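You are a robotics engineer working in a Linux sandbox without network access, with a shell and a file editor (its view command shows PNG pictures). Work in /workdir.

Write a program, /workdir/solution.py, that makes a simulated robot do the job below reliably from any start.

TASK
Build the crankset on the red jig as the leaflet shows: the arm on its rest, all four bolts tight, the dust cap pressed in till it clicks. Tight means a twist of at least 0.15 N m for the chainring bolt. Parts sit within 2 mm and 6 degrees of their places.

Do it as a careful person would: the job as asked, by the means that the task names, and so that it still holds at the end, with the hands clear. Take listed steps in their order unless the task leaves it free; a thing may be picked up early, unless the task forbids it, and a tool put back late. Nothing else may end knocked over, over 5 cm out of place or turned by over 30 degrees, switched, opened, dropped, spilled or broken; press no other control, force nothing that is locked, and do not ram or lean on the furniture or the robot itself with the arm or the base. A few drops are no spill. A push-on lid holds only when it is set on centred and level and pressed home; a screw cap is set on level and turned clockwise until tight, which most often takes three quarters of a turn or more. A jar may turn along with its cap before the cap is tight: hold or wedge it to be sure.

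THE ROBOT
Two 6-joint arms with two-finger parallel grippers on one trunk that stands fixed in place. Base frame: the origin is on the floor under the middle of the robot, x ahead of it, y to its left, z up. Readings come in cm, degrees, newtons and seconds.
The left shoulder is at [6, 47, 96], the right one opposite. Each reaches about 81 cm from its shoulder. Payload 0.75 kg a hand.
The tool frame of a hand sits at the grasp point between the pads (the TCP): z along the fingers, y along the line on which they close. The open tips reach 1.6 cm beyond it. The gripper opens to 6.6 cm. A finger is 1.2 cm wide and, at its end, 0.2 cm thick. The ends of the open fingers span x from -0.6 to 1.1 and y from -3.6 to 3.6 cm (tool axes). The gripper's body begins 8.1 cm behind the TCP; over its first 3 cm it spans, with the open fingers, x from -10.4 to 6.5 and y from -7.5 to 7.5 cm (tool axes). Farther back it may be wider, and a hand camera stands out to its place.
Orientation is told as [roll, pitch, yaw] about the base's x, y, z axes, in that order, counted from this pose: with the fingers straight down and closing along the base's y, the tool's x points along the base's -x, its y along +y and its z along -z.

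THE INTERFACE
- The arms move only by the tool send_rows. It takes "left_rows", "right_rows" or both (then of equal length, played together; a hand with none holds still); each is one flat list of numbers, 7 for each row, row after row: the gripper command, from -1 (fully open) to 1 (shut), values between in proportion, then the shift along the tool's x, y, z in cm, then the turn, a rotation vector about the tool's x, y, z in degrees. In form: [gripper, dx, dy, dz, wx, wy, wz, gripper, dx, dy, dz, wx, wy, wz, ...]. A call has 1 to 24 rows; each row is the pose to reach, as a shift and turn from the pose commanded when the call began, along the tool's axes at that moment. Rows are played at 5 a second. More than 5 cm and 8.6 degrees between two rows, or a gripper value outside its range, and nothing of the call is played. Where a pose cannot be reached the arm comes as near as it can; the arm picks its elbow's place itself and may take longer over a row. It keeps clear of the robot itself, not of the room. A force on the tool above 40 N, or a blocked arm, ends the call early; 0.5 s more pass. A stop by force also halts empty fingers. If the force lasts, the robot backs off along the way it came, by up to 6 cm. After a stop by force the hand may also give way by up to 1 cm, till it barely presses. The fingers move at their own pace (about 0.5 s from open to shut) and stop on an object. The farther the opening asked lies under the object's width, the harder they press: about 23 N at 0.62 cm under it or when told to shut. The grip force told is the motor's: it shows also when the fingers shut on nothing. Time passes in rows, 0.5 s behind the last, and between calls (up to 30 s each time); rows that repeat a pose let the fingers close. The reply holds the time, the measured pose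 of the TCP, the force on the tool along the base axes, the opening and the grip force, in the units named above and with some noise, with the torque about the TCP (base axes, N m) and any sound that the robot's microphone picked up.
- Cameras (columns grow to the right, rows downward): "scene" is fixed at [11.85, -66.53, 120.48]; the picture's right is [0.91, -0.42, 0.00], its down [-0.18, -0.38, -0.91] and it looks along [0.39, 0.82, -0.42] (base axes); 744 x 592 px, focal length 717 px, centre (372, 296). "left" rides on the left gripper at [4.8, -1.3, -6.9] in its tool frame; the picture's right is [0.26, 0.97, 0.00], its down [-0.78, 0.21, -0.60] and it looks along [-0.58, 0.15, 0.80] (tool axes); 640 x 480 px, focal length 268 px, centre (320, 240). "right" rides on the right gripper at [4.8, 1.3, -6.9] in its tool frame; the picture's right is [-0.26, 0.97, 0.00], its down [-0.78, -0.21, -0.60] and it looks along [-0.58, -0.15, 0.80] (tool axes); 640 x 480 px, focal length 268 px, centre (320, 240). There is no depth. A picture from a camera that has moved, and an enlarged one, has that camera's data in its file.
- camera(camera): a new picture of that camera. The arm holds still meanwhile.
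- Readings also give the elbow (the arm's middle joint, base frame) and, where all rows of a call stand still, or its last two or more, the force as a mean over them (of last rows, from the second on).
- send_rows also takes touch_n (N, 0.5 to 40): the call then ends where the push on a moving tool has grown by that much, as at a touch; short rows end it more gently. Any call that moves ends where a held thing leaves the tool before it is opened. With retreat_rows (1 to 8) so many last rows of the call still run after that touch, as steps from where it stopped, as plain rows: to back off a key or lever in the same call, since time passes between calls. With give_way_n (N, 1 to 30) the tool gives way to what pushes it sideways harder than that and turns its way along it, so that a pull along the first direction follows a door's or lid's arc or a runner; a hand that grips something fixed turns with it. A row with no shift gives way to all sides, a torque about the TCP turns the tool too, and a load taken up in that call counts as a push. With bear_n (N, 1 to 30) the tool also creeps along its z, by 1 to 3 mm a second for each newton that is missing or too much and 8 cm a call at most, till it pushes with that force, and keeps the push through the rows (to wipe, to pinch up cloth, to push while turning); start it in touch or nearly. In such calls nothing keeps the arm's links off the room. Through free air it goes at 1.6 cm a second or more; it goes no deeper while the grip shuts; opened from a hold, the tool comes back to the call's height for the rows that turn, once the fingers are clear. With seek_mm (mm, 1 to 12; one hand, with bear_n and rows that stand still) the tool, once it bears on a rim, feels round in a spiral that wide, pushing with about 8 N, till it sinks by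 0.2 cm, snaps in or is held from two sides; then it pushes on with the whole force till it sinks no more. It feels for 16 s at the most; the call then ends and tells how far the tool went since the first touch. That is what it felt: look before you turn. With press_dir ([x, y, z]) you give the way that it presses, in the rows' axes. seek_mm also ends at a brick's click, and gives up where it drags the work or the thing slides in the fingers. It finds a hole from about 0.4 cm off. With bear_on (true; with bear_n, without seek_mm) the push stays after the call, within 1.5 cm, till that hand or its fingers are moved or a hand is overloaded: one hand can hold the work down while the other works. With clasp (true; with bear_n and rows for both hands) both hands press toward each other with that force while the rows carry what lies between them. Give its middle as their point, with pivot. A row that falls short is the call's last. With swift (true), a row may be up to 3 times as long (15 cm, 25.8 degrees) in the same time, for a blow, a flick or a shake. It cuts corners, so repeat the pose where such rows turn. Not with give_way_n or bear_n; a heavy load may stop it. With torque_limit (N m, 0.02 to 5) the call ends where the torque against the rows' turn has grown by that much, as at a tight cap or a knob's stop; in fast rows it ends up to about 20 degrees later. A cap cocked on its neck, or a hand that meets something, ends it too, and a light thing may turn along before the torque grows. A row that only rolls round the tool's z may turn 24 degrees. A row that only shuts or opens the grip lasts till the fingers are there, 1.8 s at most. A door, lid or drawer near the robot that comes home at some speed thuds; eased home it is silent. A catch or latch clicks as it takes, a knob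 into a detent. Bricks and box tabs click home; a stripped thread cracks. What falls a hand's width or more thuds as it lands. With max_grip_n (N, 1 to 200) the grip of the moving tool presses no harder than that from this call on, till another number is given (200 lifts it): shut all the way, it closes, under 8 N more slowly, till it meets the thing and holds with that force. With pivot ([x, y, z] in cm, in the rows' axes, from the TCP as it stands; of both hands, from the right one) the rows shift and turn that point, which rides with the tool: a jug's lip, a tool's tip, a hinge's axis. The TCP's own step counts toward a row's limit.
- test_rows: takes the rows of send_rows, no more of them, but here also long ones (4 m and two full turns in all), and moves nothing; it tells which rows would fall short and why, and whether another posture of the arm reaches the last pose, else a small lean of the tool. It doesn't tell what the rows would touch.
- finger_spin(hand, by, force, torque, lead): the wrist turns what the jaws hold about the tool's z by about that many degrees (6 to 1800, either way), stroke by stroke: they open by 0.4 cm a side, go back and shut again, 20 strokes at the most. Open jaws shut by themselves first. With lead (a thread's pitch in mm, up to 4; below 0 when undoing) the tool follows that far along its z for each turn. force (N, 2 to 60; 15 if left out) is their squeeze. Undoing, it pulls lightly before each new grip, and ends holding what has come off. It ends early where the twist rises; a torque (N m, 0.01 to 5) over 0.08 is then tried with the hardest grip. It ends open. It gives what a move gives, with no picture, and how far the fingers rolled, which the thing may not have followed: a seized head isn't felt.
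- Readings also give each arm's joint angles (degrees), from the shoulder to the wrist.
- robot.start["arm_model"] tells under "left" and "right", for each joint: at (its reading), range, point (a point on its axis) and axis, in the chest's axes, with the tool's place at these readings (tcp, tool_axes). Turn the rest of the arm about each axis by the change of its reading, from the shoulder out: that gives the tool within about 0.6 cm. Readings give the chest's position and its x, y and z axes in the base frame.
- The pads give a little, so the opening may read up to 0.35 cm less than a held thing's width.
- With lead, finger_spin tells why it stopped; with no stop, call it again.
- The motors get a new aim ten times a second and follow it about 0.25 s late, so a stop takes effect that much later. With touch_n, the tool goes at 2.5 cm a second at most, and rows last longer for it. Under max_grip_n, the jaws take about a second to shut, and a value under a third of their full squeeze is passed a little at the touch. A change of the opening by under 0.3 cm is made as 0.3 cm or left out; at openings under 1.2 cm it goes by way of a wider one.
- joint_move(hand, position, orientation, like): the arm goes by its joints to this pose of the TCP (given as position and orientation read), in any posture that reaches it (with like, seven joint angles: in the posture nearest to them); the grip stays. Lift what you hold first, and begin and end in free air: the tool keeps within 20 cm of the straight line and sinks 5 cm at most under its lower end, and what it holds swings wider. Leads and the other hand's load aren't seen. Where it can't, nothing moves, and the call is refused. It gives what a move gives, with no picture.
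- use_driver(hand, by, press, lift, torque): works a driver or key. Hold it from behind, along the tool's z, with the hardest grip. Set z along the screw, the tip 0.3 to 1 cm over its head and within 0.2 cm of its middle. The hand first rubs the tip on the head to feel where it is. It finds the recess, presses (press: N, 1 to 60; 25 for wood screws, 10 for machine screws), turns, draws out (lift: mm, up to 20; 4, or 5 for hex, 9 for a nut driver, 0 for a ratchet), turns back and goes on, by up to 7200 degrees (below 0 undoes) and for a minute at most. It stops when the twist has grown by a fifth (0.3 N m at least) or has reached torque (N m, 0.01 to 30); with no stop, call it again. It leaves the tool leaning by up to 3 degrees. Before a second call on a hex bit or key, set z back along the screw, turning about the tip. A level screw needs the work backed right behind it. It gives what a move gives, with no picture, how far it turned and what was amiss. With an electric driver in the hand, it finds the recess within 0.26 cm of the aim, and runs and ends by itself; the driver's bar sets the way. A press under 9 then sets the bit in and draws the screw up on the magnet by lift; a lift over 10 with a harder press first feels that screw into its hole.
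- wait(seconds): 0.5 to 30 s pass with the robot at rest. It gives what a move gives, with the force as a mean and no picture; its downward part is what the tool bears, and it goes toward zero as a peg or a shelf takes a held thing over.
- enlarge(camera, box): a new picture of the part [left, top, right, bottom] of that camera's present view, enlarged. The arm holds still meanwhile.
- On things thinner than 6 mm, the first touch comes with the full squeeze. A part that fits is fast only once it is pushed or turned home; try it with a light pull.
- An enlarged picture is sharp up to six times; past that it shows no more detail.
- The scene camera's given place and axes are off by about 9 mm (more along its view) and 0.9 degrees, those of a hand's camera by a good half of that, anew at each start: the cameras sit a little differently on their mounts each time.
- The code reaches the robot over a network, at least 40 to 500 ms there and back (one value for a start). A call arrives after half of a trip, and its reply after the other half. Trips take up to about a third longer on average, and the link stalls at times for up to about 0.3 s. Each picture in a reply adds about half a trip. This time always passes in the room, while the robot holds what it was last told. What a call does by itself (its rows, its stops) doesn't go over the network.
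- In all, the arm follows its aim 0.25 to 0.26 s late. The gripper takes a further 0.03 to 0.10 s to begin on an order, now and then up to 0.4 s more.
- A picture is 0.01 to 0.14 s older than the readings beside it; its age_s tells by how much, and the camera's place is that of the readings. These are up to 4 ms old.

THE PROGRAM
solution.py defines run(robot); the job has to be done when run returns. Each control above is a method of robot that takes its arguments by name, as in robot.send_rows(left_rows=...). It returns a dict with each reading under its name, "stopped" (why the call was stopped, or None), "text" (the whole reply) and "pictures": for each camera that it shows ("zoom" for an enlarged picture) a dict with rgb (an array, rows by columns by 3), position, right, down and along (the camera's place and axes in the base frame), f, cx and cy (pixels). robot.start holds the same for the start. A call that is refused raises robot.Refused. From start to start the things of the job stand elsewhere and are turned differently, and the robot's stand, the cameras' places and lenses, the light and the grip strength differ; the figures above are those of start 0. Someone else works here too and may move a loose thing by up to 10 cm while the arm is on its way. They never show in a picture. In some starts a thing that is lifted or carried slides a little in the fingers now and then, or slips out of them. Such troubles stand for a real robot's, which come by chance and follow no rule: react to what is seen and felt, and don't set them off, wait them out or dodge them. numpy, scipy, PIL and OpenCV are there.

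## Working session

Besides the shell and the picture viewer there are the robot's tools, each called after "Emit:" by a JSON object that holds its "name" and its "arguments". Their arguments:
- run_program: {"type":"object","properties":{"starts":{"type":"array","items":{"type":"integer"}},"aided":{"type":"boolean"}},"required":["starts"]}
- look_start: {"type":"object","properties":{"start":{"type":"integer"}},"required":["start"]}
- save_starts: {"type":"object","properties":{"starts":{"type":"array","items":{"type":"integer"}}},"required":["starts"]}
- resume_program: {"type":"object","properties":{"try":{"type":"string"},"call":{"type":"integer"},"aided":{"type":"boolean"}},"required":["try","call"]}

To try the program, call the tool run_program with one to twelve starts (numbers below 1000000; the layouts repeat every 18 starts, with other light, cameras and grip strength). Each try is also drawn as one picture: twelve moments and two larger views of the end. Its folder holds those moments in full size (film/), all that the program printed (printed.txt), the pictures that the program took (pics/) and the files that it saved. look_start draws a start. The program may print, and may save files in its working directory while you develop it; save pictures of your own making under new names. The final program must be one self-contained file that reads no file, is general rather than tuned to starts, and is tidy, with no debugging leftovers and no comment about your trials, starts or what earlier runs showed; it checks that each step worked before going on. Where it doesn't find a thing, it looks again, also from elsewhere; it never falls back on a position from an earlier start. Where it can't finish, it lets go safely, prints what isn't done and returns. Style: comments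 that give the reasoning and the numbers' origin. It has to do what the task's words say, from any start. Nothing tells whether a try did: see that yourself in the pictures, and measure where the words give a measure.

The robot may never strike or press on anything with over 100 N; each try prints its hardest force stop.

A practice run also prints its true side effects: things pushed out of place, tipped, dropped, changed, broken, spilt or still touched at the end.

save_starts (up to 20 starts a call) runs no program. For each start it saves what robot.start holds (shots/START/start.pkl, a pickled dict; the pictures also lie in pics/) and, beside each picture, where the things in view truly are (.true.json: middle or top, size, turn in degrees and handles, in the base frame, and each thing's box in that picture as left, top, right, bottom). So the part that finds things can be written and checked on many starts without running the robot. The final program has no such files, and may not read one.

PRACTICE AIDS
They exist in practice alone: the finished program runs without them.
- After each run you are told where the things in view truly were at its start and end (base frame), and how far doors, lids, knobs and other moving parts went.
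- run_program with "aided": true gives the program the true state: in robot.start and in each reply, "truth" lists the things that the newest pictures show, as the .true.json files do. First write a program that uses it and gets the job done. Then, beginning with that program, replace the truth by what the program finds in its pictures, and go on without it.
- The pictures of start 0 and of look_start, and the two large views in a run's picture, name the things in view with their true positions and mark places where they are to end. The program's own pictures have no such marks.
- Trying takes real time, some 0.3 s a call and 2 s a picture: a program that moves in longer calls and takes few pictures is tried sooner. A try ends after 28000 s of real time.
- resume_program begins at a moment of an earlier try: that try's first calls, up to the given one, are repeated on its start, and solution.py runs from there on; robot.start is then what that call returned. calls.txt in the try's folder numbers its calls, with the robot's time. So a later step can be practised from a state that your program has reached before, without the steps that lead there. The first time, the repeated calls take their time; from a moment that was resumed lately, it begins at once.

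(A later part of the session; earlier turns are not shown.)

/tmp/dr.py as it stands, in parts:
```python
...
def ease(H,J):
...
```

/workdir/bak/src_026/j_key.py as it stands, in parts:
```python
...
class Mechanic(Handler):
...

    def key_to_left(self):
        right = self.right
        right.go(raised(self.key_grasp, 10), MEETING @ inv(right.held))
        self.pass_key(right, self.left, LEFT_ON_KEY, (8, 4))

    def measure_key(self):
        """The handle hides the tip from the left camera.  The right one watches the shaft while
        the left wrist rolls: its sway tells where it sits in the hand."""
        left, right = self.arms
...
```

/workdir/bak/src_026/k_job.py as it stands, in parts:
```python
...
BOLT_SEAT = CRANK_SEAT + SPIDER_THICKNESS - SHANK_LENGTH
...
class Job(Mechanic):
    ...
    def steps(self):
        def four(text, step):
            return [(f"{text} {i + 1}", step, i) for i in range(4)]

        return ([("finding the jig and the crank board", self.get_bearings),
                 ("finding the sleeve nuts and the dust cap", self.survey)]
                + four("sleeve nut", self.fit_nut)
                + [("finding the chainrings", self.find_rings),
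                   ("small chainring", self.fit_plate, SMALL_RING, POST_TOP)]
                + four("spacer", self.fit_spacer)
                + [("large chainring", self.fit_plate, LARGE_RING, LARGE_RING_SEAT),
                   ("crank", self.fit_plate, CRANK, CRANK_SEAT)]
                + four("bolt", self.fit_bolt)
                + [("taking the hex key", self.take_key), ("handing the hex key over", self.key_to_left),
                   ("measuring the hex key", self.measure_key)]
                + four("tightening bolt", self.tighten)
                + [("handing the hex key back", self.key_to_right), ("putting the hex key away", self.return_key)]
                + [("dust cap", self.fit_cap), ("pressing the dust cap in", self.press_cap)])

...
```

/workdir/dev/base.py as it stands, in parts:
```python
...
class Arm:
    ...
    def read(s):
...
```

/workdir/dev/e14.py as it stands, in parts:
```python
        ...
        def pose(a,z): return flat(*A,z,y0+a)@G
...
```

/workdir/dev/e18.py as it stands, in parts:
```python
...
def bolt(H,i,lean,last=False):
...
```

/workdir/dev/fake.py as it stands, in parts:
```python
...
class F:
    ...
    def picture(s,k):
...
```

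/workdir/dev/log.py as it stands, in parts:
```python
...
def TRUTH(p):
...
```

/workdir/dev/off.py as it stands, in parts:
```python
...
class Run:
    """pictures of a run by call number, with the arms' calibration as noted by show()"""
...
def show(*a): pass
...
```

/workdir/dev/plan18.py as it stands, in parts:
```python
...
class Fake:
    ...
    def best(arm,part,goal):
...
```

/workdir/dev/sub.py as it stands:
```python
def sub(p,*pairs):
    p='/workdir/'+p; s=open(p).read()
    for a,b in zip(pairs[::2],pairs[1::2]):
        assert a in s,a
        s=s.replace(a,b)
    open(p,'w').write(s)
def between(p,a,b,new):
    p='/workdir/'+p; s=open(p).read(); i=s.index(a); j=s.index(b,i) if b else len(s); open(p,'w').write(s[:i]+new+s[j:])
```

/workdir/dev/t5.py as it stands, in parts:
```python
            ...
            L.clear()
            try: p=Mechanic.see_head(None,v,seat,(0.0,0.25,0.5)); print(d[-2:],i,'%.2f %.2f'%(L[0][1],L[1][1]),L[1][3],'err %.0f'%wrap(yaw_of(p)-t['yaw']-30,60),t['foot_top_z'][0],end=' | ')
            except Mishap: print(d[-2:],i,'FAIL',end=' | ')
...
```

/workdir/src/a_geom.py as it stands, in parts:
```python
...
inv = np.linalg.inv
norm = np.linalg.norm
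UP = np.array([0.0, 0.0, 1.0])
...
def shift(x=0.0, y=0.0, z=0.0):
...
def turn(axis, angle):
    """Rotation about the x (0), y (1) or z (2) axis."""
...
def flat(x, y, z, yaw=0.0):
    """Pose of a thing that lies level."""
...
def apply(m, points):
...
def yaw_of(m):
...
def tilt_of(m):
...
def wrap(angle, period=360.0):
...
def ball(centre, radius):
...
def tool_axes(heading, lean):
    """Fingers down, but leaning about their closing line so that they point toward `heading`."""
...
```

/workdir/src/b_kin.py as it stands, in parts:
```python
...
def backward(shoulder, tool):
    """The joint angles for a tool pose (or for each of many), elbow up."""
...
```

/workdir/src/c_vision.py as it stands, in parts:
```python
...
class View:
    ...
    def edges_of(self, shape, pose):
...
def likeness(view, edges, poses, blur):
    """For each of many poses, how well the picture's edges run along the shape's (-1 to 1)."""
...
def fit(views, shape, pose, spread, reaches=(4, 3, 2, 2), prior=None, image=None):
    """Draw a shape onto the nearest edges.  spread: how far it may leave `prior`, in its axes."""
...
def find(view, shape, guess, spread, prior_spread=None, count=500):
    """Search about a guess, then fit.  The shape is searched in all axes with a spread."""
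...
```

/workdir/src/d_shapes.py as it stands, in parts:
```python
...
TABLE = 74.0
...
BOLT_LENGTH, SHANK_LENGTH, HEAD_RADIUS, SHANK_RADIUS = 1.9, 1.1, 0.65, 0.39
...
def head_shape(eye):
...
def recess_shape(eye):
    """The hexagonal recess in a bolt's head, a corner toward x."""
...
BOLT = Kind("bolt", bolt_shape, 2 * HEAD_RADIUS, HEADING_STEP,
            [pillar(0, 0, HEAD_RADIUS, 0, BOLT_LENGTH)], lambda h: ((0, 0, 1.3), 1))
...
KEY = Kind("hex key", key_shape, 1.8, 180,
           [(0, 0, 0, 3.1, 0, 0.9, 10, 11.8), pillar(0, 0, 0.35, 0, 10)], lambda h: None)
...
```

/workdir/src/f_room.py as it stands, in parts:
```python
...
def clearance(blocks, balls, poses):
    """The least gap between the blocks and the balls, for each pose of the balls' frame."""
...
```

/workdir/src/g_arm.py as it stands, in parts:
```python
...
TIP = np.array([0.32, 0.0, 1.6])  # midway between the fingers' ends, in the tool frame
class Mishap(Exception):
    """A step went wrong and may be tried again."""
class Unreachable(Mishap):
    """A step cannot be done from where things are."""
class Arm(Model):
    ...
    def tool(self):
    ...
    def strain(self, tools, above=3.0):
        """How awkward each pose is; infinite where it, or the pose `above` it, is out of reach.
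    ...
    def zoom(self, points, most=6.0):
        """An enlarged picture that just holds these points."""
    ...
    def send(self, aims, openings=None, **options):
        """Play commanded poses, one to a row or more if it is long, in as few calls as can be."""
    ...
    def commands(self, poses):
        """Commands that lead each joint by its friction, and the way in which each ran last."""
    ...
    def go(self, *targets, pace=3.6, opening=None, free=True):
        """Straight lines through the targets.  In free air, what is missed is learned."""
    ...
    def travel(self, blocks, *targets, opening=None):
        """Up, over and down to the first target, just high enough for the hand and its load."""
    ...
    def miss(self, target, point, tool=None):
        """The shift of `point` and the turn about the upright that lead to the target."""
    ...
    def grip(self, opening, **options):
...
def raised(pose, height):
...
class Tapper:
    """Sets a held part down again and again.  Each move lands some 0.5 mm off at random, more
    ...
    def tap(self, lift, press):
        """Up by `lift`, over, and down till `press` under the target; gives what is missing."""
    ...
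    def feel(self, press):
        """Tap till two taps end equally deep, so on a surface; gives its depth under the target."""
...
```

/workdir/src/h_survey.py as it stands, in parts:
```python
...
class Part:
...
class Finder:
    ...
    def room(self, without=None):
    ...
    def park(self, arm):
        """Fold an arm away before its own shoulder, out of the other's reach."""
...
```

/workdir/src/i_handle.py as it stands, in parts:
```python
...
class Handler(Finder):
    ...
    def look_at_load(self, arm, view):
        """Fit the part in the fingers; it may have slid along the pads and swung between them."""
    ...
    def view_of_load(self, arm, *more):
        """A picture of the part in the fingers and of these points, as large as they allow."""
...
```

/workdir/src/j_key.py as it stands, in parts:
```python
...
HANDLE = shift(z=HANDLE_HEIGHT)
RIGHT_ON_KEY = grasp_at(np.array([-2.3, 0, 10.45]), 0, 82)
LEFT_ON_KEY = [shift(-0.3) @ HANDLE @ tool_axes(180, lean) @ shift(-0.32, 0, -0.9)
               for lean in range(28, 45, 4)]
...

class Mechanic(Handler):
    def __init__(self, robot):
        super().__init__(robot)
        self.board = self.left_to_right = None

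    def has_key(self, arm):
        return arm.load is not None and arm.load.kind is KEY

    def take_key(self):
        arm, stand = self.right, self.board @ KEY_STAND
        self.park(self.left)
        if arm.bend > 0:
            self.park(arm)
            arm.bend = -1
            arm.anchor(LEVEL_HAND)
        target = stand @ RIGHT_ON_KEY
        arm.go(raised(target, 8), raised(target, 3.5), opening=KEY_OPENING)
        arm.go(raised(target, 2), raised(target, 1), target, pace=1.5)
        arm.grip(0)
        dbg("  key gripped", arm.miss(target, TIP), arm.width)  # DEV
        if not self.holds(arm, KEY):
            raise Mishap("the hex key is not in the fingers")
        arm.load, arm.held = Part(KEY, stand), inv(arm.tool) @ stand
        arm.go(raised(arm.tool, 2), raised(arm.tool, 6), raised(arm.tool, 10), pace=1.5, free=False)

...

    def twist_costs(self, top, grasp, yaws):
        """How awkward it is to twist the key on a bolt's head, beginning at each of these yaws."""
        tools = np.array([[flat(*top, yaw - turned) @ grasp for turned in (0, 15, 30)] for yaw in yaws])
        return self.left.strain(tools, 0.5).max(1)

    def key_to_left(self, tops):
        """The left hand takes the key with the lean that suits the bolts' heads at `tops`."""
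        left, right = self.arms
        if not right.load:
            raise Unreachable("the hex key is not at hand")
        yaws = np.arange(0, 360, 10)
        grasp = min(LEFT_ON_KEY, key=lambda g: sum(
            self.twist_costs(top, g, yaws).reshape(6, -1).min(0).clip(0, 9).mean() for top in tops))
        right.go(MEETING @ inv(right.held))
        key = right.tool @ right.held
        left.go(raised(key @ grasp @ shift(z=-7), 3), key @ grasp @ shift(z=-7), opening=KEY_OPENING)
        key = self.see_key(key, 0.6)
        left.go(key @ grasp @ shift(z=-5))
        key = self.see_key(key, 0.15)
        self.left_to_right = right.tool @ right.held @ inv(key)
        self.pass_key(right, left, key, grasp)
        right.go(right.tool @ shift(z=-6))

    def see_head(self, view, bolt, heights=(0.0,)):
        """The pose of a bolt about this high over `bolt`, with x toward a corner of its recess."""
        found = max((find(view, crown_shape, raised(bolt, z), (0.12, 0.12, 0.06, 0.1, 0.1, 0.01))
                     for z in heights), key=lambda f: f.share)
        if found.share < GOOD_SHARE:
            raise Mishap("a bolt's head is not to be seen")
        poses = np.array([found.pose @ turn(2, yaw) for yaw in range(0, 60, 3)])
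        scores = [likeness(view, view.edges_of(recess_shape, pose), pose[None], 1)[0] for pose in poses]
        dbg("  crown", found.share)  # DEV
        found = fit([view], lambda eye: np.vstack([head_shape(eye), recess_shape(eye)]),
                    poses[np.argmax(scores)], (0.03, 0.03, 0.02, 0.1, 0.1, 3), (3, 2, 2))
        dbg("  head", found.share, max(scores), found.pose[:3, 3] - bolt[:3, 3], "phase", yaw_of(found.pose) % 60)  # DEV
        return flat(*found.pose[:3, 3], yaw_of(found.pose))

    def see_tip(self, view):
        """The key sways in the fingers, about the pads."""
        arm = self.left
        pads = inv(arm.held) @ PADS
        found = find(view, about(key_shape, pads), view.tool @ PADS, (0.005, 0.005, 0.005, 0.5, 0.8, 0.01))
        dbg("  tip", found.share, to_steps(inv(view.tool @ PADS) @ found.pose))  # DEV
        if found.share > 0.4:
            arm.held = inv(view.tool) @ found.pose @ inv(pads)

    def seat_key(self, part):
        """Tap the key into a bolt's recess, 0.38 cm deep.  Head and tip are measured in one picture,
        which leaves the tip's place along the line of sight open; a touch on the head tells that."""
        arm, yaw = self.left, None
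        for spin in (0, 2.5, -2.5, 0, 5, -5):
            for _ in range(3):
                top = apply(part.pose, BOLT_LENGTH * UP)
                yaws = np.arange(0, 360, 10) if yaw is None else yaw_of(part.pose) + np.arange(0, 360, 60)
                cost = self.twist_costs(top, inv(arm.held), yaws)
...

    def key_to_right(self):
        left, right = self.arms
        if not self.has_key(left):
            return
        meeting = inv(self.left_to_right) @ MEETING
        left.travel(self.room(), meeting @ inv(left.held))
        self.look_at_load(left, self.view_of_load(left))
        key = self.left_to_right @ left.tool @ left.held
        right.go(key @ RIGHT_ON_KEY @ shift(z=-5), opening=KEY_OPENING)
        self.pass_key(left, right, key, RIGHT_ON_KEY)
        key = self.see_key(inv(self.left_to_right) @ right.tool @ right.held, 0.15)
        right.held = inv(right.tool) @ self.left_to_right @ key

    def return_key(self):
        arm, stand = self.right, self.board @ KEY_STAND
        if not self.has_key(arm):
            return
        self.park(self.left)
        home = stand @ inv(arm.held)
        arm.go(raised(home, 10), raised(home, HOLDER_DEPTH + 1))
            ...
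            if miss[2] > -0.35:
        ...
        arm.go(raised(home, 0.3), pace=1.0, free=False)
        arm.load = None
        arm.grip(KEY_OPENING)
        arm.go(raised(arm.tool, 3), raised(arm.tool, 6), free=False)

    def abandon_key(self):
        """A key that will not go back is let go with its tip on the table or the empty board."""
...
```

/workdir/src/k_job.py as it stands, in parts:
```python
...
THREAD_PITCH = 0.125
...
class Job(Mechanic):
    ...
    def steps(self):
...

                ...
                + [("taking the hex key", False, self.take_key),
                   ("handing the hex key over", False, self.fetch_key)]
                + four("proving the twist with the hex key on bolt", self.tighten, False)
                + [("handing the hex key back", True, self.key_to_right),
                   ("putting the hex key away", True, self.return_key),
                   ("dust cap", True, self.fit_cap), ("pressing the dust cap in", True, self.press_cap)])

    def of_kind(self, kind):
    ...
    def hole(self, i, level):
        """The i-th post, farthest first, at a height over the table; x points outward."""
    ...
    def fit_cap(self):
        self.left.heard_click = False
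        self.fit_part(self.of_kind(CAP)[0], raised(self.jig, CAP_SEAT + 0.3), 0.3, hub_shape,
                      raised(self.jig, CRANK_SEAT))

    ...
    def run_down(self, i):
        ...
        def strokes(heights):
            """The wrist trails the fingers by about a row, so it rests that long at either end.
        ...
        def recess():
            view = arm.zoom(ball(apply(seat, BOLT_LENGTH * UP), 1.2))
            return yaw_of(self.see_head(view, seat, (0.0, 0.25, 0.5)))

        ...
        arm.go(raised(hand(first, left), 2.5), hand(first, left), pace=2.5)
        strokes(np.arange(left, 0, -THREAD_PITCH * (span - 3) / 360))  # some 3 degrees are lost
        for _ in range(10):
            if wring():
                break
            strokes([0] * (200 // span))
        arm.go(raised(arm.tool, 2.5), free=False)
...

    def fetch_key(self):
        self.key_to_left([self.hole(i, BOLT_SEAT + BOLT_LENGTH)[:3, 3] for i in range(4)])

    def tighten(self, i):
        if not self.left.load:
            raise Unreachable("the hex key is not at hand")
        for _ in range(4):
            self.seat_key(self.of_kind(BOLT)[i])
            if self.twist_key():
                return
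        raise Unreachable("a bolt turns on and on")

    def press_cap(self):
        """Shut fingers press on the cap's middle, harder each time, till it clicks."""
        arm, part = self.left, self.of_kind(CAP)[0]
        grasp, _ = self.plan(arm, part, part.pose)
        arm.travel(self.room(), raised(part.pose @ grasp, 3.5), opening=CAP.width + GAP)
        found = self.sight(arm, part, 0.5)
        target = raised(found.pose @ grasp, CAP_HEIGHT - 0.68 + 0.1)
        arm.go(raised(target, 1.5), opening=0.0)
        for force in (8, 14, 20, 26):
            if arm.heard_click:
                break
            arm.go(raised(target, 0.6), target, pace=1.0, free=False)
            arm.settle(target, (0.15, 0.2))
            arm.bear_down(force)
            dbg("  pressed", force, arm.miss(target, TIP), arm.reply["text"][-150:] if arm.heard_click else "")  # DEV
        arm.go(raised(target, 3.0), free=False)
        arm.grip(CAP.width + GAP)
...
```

```bash
cd /workdir; cat > /tmp/ed.py <<'E'
exec(open('dev/sub.py').read())
between('src/j_key.py','LEFT_ON_KEY = ','class Mechanic','''LEFT_ON_KEY = [shift(0.3) @ HANDLE @ tool_axes(180, lean) @ shift(-0.32, 0, -0.9)
               for lean in range(22, 33, 2)]
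TIP_ROW = 36  # any higher in the picture, a bolt's head is cut off; lower, the handle hides it
MEETING = flat(32, 1, TABLE + 11, 68)  # easy for both arms, and the tip clears the crankset
KEY_OPENING = KEY.width + 2.0
# The key has 6 degrees of play either way.  Once a head is seated, its twist grows by some
# 0.005 N m a degree.  Friction and side loads blur the reading by up to 0.1 N m.
KEY_PLAY, TWIST_STEPS = 6.5, np.arange(7, 57, 7)
TWIST = 0.3  # N m, twice what is asked


def swung(tool, point, angle, height):
    """A tool pose turned about the upright through `point` (tool frame), and raised."""
    axis = shift(*apply(tool, point))
    return raised(axis @ turn(2, angle) @ inv(axis) @ tool, height)


''')
sub('src/j_key.py',"""        self.board = self.left_to_right = None
""","""        self.board = self.left_to_right = None
        self.key_is_out = False
""",
"""        arm.load, arm.held = Part(KEY, stand), inv(arm.tool) @ stand
""","""        arm.load, arm.held, self.key_is_out = Part(KEY, stand), inv(arm.tool) @ stand, True
""")
between('src/j_key.py','    def twist_costs','        right.go(MEETING','''    def key_to_left(self):
        """The left hand takes the key with the lean at which its camera sees the tip best."""
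        left, right = self.arms
        if not self.has_key(right):
            raise Unreachable("the hex key is not at hand")
        (f, centre), tips = left.lens, inv(np.array(LEFT_ON_KEY) @ left.mount)[:, :3, 3]
        grasp = LEFT_ON_KEY[np.argmin(np.abs(centre[1] + f * tips[:, 1] / tips[:, 2] - TIP_ROW))]
''')
between('src/j_key.py','    def see_head','    def see_tip','''    def see_head(self, view, bolt, heights=(0.0,)):
        """The pose of a bolt at one of these heights over `bolt`, x toward a corner of its recess."""
        found = max((find(view, crown_shape, raised(bolt, z), (0.13, 0.13, 0.01, 0.1, 0.1, 0.01))
                     for z in heights), key=lambda f: f.share)
        dbg("  crown", found.share)  # DEV
        if found.share < 0.3:  # glare may wipe out much of its rim
            raise Mishap("a bolt's head is not to be seen")
        poses = np.array([found.pose @ turn(2, yaw) for yaw in range(0, 60, 3)])
        scores = [likeness(view, view.edges_of(recess_shape, pose), pose[None], 1)[0] for pose in poses]
        found = fit([view], lambda eye: np.vstack([head_shape(eye), recess_shape(eye)]),
                    poses[np.argmax(scores)], (0.03, 0.03, 0.003, 0.1, 0.1, 3), (3, 2, 2))
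        dbg("  head", found.share, max(scores), found.pose[:3, 3] - bolt[:3, 3], "phase", yaw_of(found.pose) % 60)  # DEV
        return flat(*found.pose[:3, 3], yaw_of(found.pose))

''')
between('src/j_key.py','    def seat_key','    def key_to_right','''    def key_on(self, bolt):
        """Of the key's six poses on a bolt's head, the one from which it turns far and with ease."""
        arm = self.left
        keys = [bolt @ flat(0, 0, BOLT_LENGTH, yaw) for yaw in range(0, 360, 60)]
        tools = np.array([[key @ turn(2, -a) @ inv(arm.held) for a in (0, *TWIST_STEPS)] for key in keys])
        cost = np.maximum.accumulate(arm.strain(tools, 1.0), 1)[:, 2:] - 0.25 * TWIST_STEPS[1:]
        if not np.isfinite(cost.min()):
            raise Unreachable("the hex key does not reach a bolt")
        return keys[np.argmin(cost.min(1))]

    def aim_key(self, part, spin=0.0, anew=False):
        """Hold the tip beside a bolt's head, away from the crank's arm; measure both in one picture."""
        arm, key = self.left, self.key_on(part.pose @ turn(2, spin))
        sides = np.array([key @ shift(0, y, 0.6) for y in (-1.15, 1.15)])
        side = sides[np.argmax(clearance(self.room(part), np.zeros((1, 4)), sides).clip(0, 1.1))]
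        arm.travel(self.room(), raised(side, 1.2) @ inv(arm.held), side @ inv(arm.held))
        if anew:
            self.look_at_load(arm, self.view_of_load(arm))
        view = arm.zoom(np.vstack([ball(key[:3, 3], 1.1), ball(apply(arm.tool @ arm.held, UP), 1.2)]))
        part.pose = self.see_head(view, part.pose)
        self.see_tip(view)
        show("aim", view, (key_shape, view.tool @ arm.held), (head_shape, part.pose), (recess_shape, part.pose))  # DEV
        return flat(*apply(part.pose, BOLT_LENGTH * UP),
                    yaw_of(key) + wrap(yaw_of(part.pose) + spin - yaw_of(key), 60))

    def seat_key(self, part, inward):
        """Tap the key into a bolt's recess, 0.38 cm deep.  A picture leaves the head's place along
        the line of sight open; a touch on the spider beside it, 0.8 cm lower, tells that."""
        arm = self.left
        part.pose = raised(part.pose, TABLE + BOLT_SEAT - part.pose[2, 3])
        self.aim_key(part, anew=True)
        ledge = shift(*(1.45 * inward + (SHANK_LENGTH - BOLT_LENGTH) * UP)) @ self.key_on(part.pose)
        arm.travel(self.room(), raised(ledge, 1.8) @ inv(arm.held))
        arm.go(raised(ledge, 0.7) @ inv(arm.held), pace=1.0)
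        depth = Tapper(arm, ledge @ inv(arm.held), arm.held[:3, 3]).feel(0.4)
        dbg("  felt", depth, "tilt", tilt_of(arm.tool @ arm.held))  # DEV
        if abs(depth) > 0.5:
            raise Mishap("the hex key has not found the spider")
        part.pose = raised(part.pose, -depth)
        for spin in (0, 0, 6, -6, 18, -18, 30):
            mouth = self.aim_key(part, spin)
            arm.go(raised(mouth, 0.6) @ inv(arm.held), pace=1.0)
            tapper = Tapper(arm, mouth @ inv(arm.held), arm.held[:3, 3])
            if any(tapper.tap(0.3, 0.5)[2] > 0.2 for _ in range(6)):
                return
        raise Mishap("the hex key does not go into a bolt")

    def twist_key(self):
        """Turn the seated key step by step; gives the twist reached and how far the bolt went.

        The last wrist joint bears the twist, less by the cosine of the hand's lean.  A handle that
        pries the fingers apart tells as much: that takes the grip (over 20 N) times 1 cm of pad.
        """
        arm, start, width, twists = self.left, self.left.tool, self.left.width, [0.0]
        poses = np.array([swung(start, arm.held[:3, 3], -angle, -0.25) for angle in TWIST_STEPS])
        poses = poses[np.isfinite(np.maximum.accumulate(arm.strain(poses, 0.5)))]
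        for aim in arm.commands(poses)[0]:
            arm.send([aim] * 3)
            twists.append(np.dot(arm.reply["left_ft_torque"], arm.tool[:3, 2]) / start[2, 2])
            dbg("   twist", twists[-1], "w", arm.width, "yaw", yaw_of(arm.tool @ arm.held), "lag", backward(arm.shoulder, aim)[5] - arm.q[5], -arm.miss(start, arm.held[:3, 3])[:3], TRUTH(apply(start, arm.held[:3, 3]))[:1])  # DEV
            if arm.width > width + 0.15:
                twists += [TWIST] * 2
            if np.mean(twists[-2:]) >= TWIST:
                break
        return np.mean(twists[-2:]), max(arm.miss(start, TIP)[3] - KEY_PLAY, 0)

    def draw_key(self, part):
        """Under the least twist the key binds, and would lift the crankset off the jig.  So it is
        rocked about the middle of its play as it rises, and a picture has to show it free."""
        arm, start, tip = self.left, self.left.tool, self.left.held[:3, 3]
        for middle in KEY_PLAY + np.array([0, 2, -2, 4, -4]):
            rows = ([(middle / 2, 0), (middle, 0)]
                    + [(middle + 2.5 * (-1) ** (k // 2), 0.05 * k) for k in range(12)]
                    + [(middle, 0.8), (middle, 1.1)])
            arm.send(arm.commands([swung(start, tip, *row) for row in rows])[0])
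            view = arm.zoom(ball(apply(part.pose, BOLT_LENGTH * UP), 1.7))
            down, up = (find(view, crown_shape, raised(part.pose, z), (0.06, 0.06, 0.03, 0.1, 0.1, 0.01))
                        for z in (0, arm.tool[2, 3] - start[2, 3]))
            show("out", view, (crown_shape, down.pose), (crown_shape, up.pose))  # DEV
            dbg("   out", down.share, up.share, TRUTH(part.pose[:3, 3])[:1])  # DEV
            if up.share < max(down.share, 0.35):
                return
            arm.go(swung(start, tip, middle, 0.1), pace=0.3, free=False)
        arm.load = None
        arm.grip(KEY_OPENING)
        raise Unreachable("the hex key is stuck in a bolt")

''')
sub('src/j_key.py',"""        if not self.has_key(arm):
            return
        self.park(self.left)
""","""        if not self.key_is_out:
            return
        if not self.has_key(arm):
            raise Unreachable("the hex key is not in the right hand")
        self.park(self.left)
""",
"""        arm.load = None
        arm.grip(KEY_OPENING)
        arm.go(raised(arm.tool, 3)""","""        arm.load, self.key_is_out = None, False
        arm.grip(KEY_OPENING)
        arm.go(raised(arm.tool, 3)""")
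between('src/k_job.py','    def fetch_key','    def press_cap','''    def tighten(self, i):
        """The twist has to read twice what is asked, or a third more after a long turn: from where
        the fingers left a bolt, 40 degrees alone add more than is asked."""
        if not self.has_key(self.left):
            raise Unreachable("the hex key is not at hand")
        part, turned = self.of_kind(BOLT)[i], 0.0
        for _ in range(6):
            self.seat_key(part, -self.hole(i, 0)[:3, 0])
            try:
                twist, angle = self.twist_key()
            finally:
                self.draw_key(part)
            part.pose, turned = part.pose @ turn(2, -angle), turned + angle
            dbg("  twisted", twist, turned)  # DEV
            if twist >= (0.2 if turned > 40 else TWIST):
                print(f"Bolt {i + 1} is tight: the wrist reads {twist:.2f} N m.")
                return
        raise Unreachable(f"a bolt has taken only {twist:.2f} N m")

''')
sub('src/k_job.py','self.fetch_key','self.key_to_left',
'"proving the twist with the hex key on bolt"','"tightening bolt"',
'("handing the hex key back", True,','("handing the hex key back", False,',
'("putting the hex key away", True,','("putting the hex key away", False,',
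"""        self.left.heard_click = False
""","""        self.abandon_key()
        self.park(self.right)
        self.left.heard_click = False
""",
"""harder each time, till it clicks.\"\"\"""","""harder each time, till it clicks, and then once
        more, since it may click before it is all the way home.\"\"\"""",
"""        for force in (8, 14, 20, 26):
            if arm.heard_click:
                break
""","""        for force in (10, 16, 22, 28):
            clicked = arm.heard_click
""",
"""            dbg("  pressed", force, arm.miss(target, TIP), arm.reply["text"][-150:] if arm.heard_click else "")  # DEV
""","""            dbg("  pressed", force, arm.miss(target, TIP), arm.heard_click)  # DEV
            if clicked and force > 10:
                break
""",
"(0.0, 0.25, 0.5)","(0.0, 0.2, 0.4)",
"""        strokes(np.arange(left, 0, -THREAD_PITCH * (span - 3) / 360))  # some 3 degrees are lost
""","""        # Each stroke loses some 3 degrees, and up to half a turn passes before the thread takes.
        strokes(np.arange(left, -THREAD_PITCH / 2, -THREAD_PITCH * (span - 3) / 360).clip(0))
""",
"strokes([0] * (200 // span))","strokes([0] * (150 // span))")
E
python3 /tmp/ed.py; sed -i 's/(0.0,0.25,0.5)/(0.0,0.2,0.4)/' dev/t5.py; python3 dev/t5.py | tr '|' '\n' | awk '{printf "%s/%s/%s ", $3,$4,$(NF-1)} END{print ""}'
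cat > /tmp/q.py <<'E'
exec(open('dev/off.py').read())
L=[]
def dbg(*a): L.append(a)
for d in ('034_start3','034_start4','034_start9'):
    R=Run(d); H=[s for s in R.shows if s[1]=='head']
    fails=[int(l[1:].split()[0]) for l in open(f'runs/{d}/dbg.txt') if "head is not" in l]
    for c,n in sorted([(s[2],s[1]) for s in R.shows if s[1] in('aim','twisted')]+[(c,'fail') for c in fails]):
        v=R.view(c,'left'); T=[t for t in v.truth if t['name']=='chainring bolt' and t['centre'][2]>78]
        if not T: continue
        p=apply(v.tool,(0,0,1)); h=min((s[7][0] for s in H[1::2]),key=lambda h:norm((h[:3,3]-p)[:2])); seat=flat(*h[:2,3],74+BOLT_SEAT); t=min(T,key=lambda t:norm(np.array(t['centre'][:2])-seat[:2,3]))
        L.clear()
        try: P=Mechanic.see_head(None,v,seat); s='%.2f %.2f %s err %.0f'%(L[0][1],L[1][2],L[1][3][:2],wrap(yaw_of(P)-t['yaw']-30,60))
        except Mishap: P=seat; s='FAIL %.2f'%L[0][1]
        sh=[round(find(v,crown_shape,raised(P,z),(0.06,0.06,0.03,0.1,0.1,0.01)).share,2) for z in(0,1,-1)]
        print(d[-1],c,n,s,*sh)
E
python3 /tmp/q.py
```

```text
0.64/0.43/-1 0.59/0.45/-1 0.65/0.49/4 0.58/0.51/-1 0.55/0.51/1 0.60/0.55/-1 0.53/0.48/1 0.59/0.52/-0 0.66/0.54/0 0.66/0.60/0 0.60/0.55/1 0.68/0.61/-0 0.55/0.54/1 0.82/0.57/-2 0.72/0.52/-3 0.75/0.62/0 0.72/0.58/-1 0.69/0.56/-1 0.71/0.68/1 0.71/0.56/2 0.68/0.59/-1 0.68/0.68/-2 0.77/0.75/-2 3 498 aim 0.49 0.25 [ 0.03 -0.  ] err -19 0.47 0.19 0.23
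3 500 aim 0.41 0.12 [0.11 0.  ] err -17 0.45 0.18 0.13
3 502 aim 0.49 0.24 [0.04 0.01] err 1 0.49 0.08 0.28
3 515 aim 0.44 0.30 [ 0.03 -0.01] err 1 0.51 0.17 0.18
3 527 fail 0.43 0.30 [ 0.17 -0.19] err 20 0.44 0.22 0.21
3 533 fail FAIL 0.10 0.14 0.34 0.18
3 539 aim FAIL 0.18 0.29 0.25 0.0awk: cmd. line:1: (FILENAME=- FNR=24) fatal: attempt to access field -1
Traceback (most recent call last):
  File "/tmp/q.py", line 12, in <module>
    try: P=Mechanic.see_head(None,v,seat); s='%.2f %.2f %s err %.0f'%(L[0][1],L[1][2],L[1][3][:2],wrap(yaw_of(P)-t['yaw']-30,60))
           ~~~~~~~~~~~~~~~~~^^^^^^^^^^^^^
  File "/workdir/src/j_key.py", line 101, in see_head
    scores = [likeness(view, view.edges_of(recess_shape, pose), pose[None], 1)[0] for pose in poses]
              ~~~~~~~~^^^^^^^^^^^^^^^^^^^^^^^^^^^^^^^^^^^^^^^^^^^^^^^^^^^^^^^^
  File "/workdir/src/c_vision.py", line 214, in likeness
    seen = sample(view.flow(blur), view.project(p), cv2.BORDER_CONSTANT)
  File "/workdir/src/c_vision.py", line 107, in sample
    return np.concatenate([cv2.remap(image, at[i:i + 30000, :, 0], at[i:i + 30000, :, 1],
                           ~~~~~~~~~^^^^^^^^^^^^^^^^^^^^^^^^^^^^^^^^^^^^^^^^^^^^^^^^^^^^^
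cv2.error: OpenCV(4.12.0) /io/opencv/modules/imgproc/src/imgwarp.cpp:1703: error: (-215:Assertion failed) !_map1.empty() in function 'remap'
```

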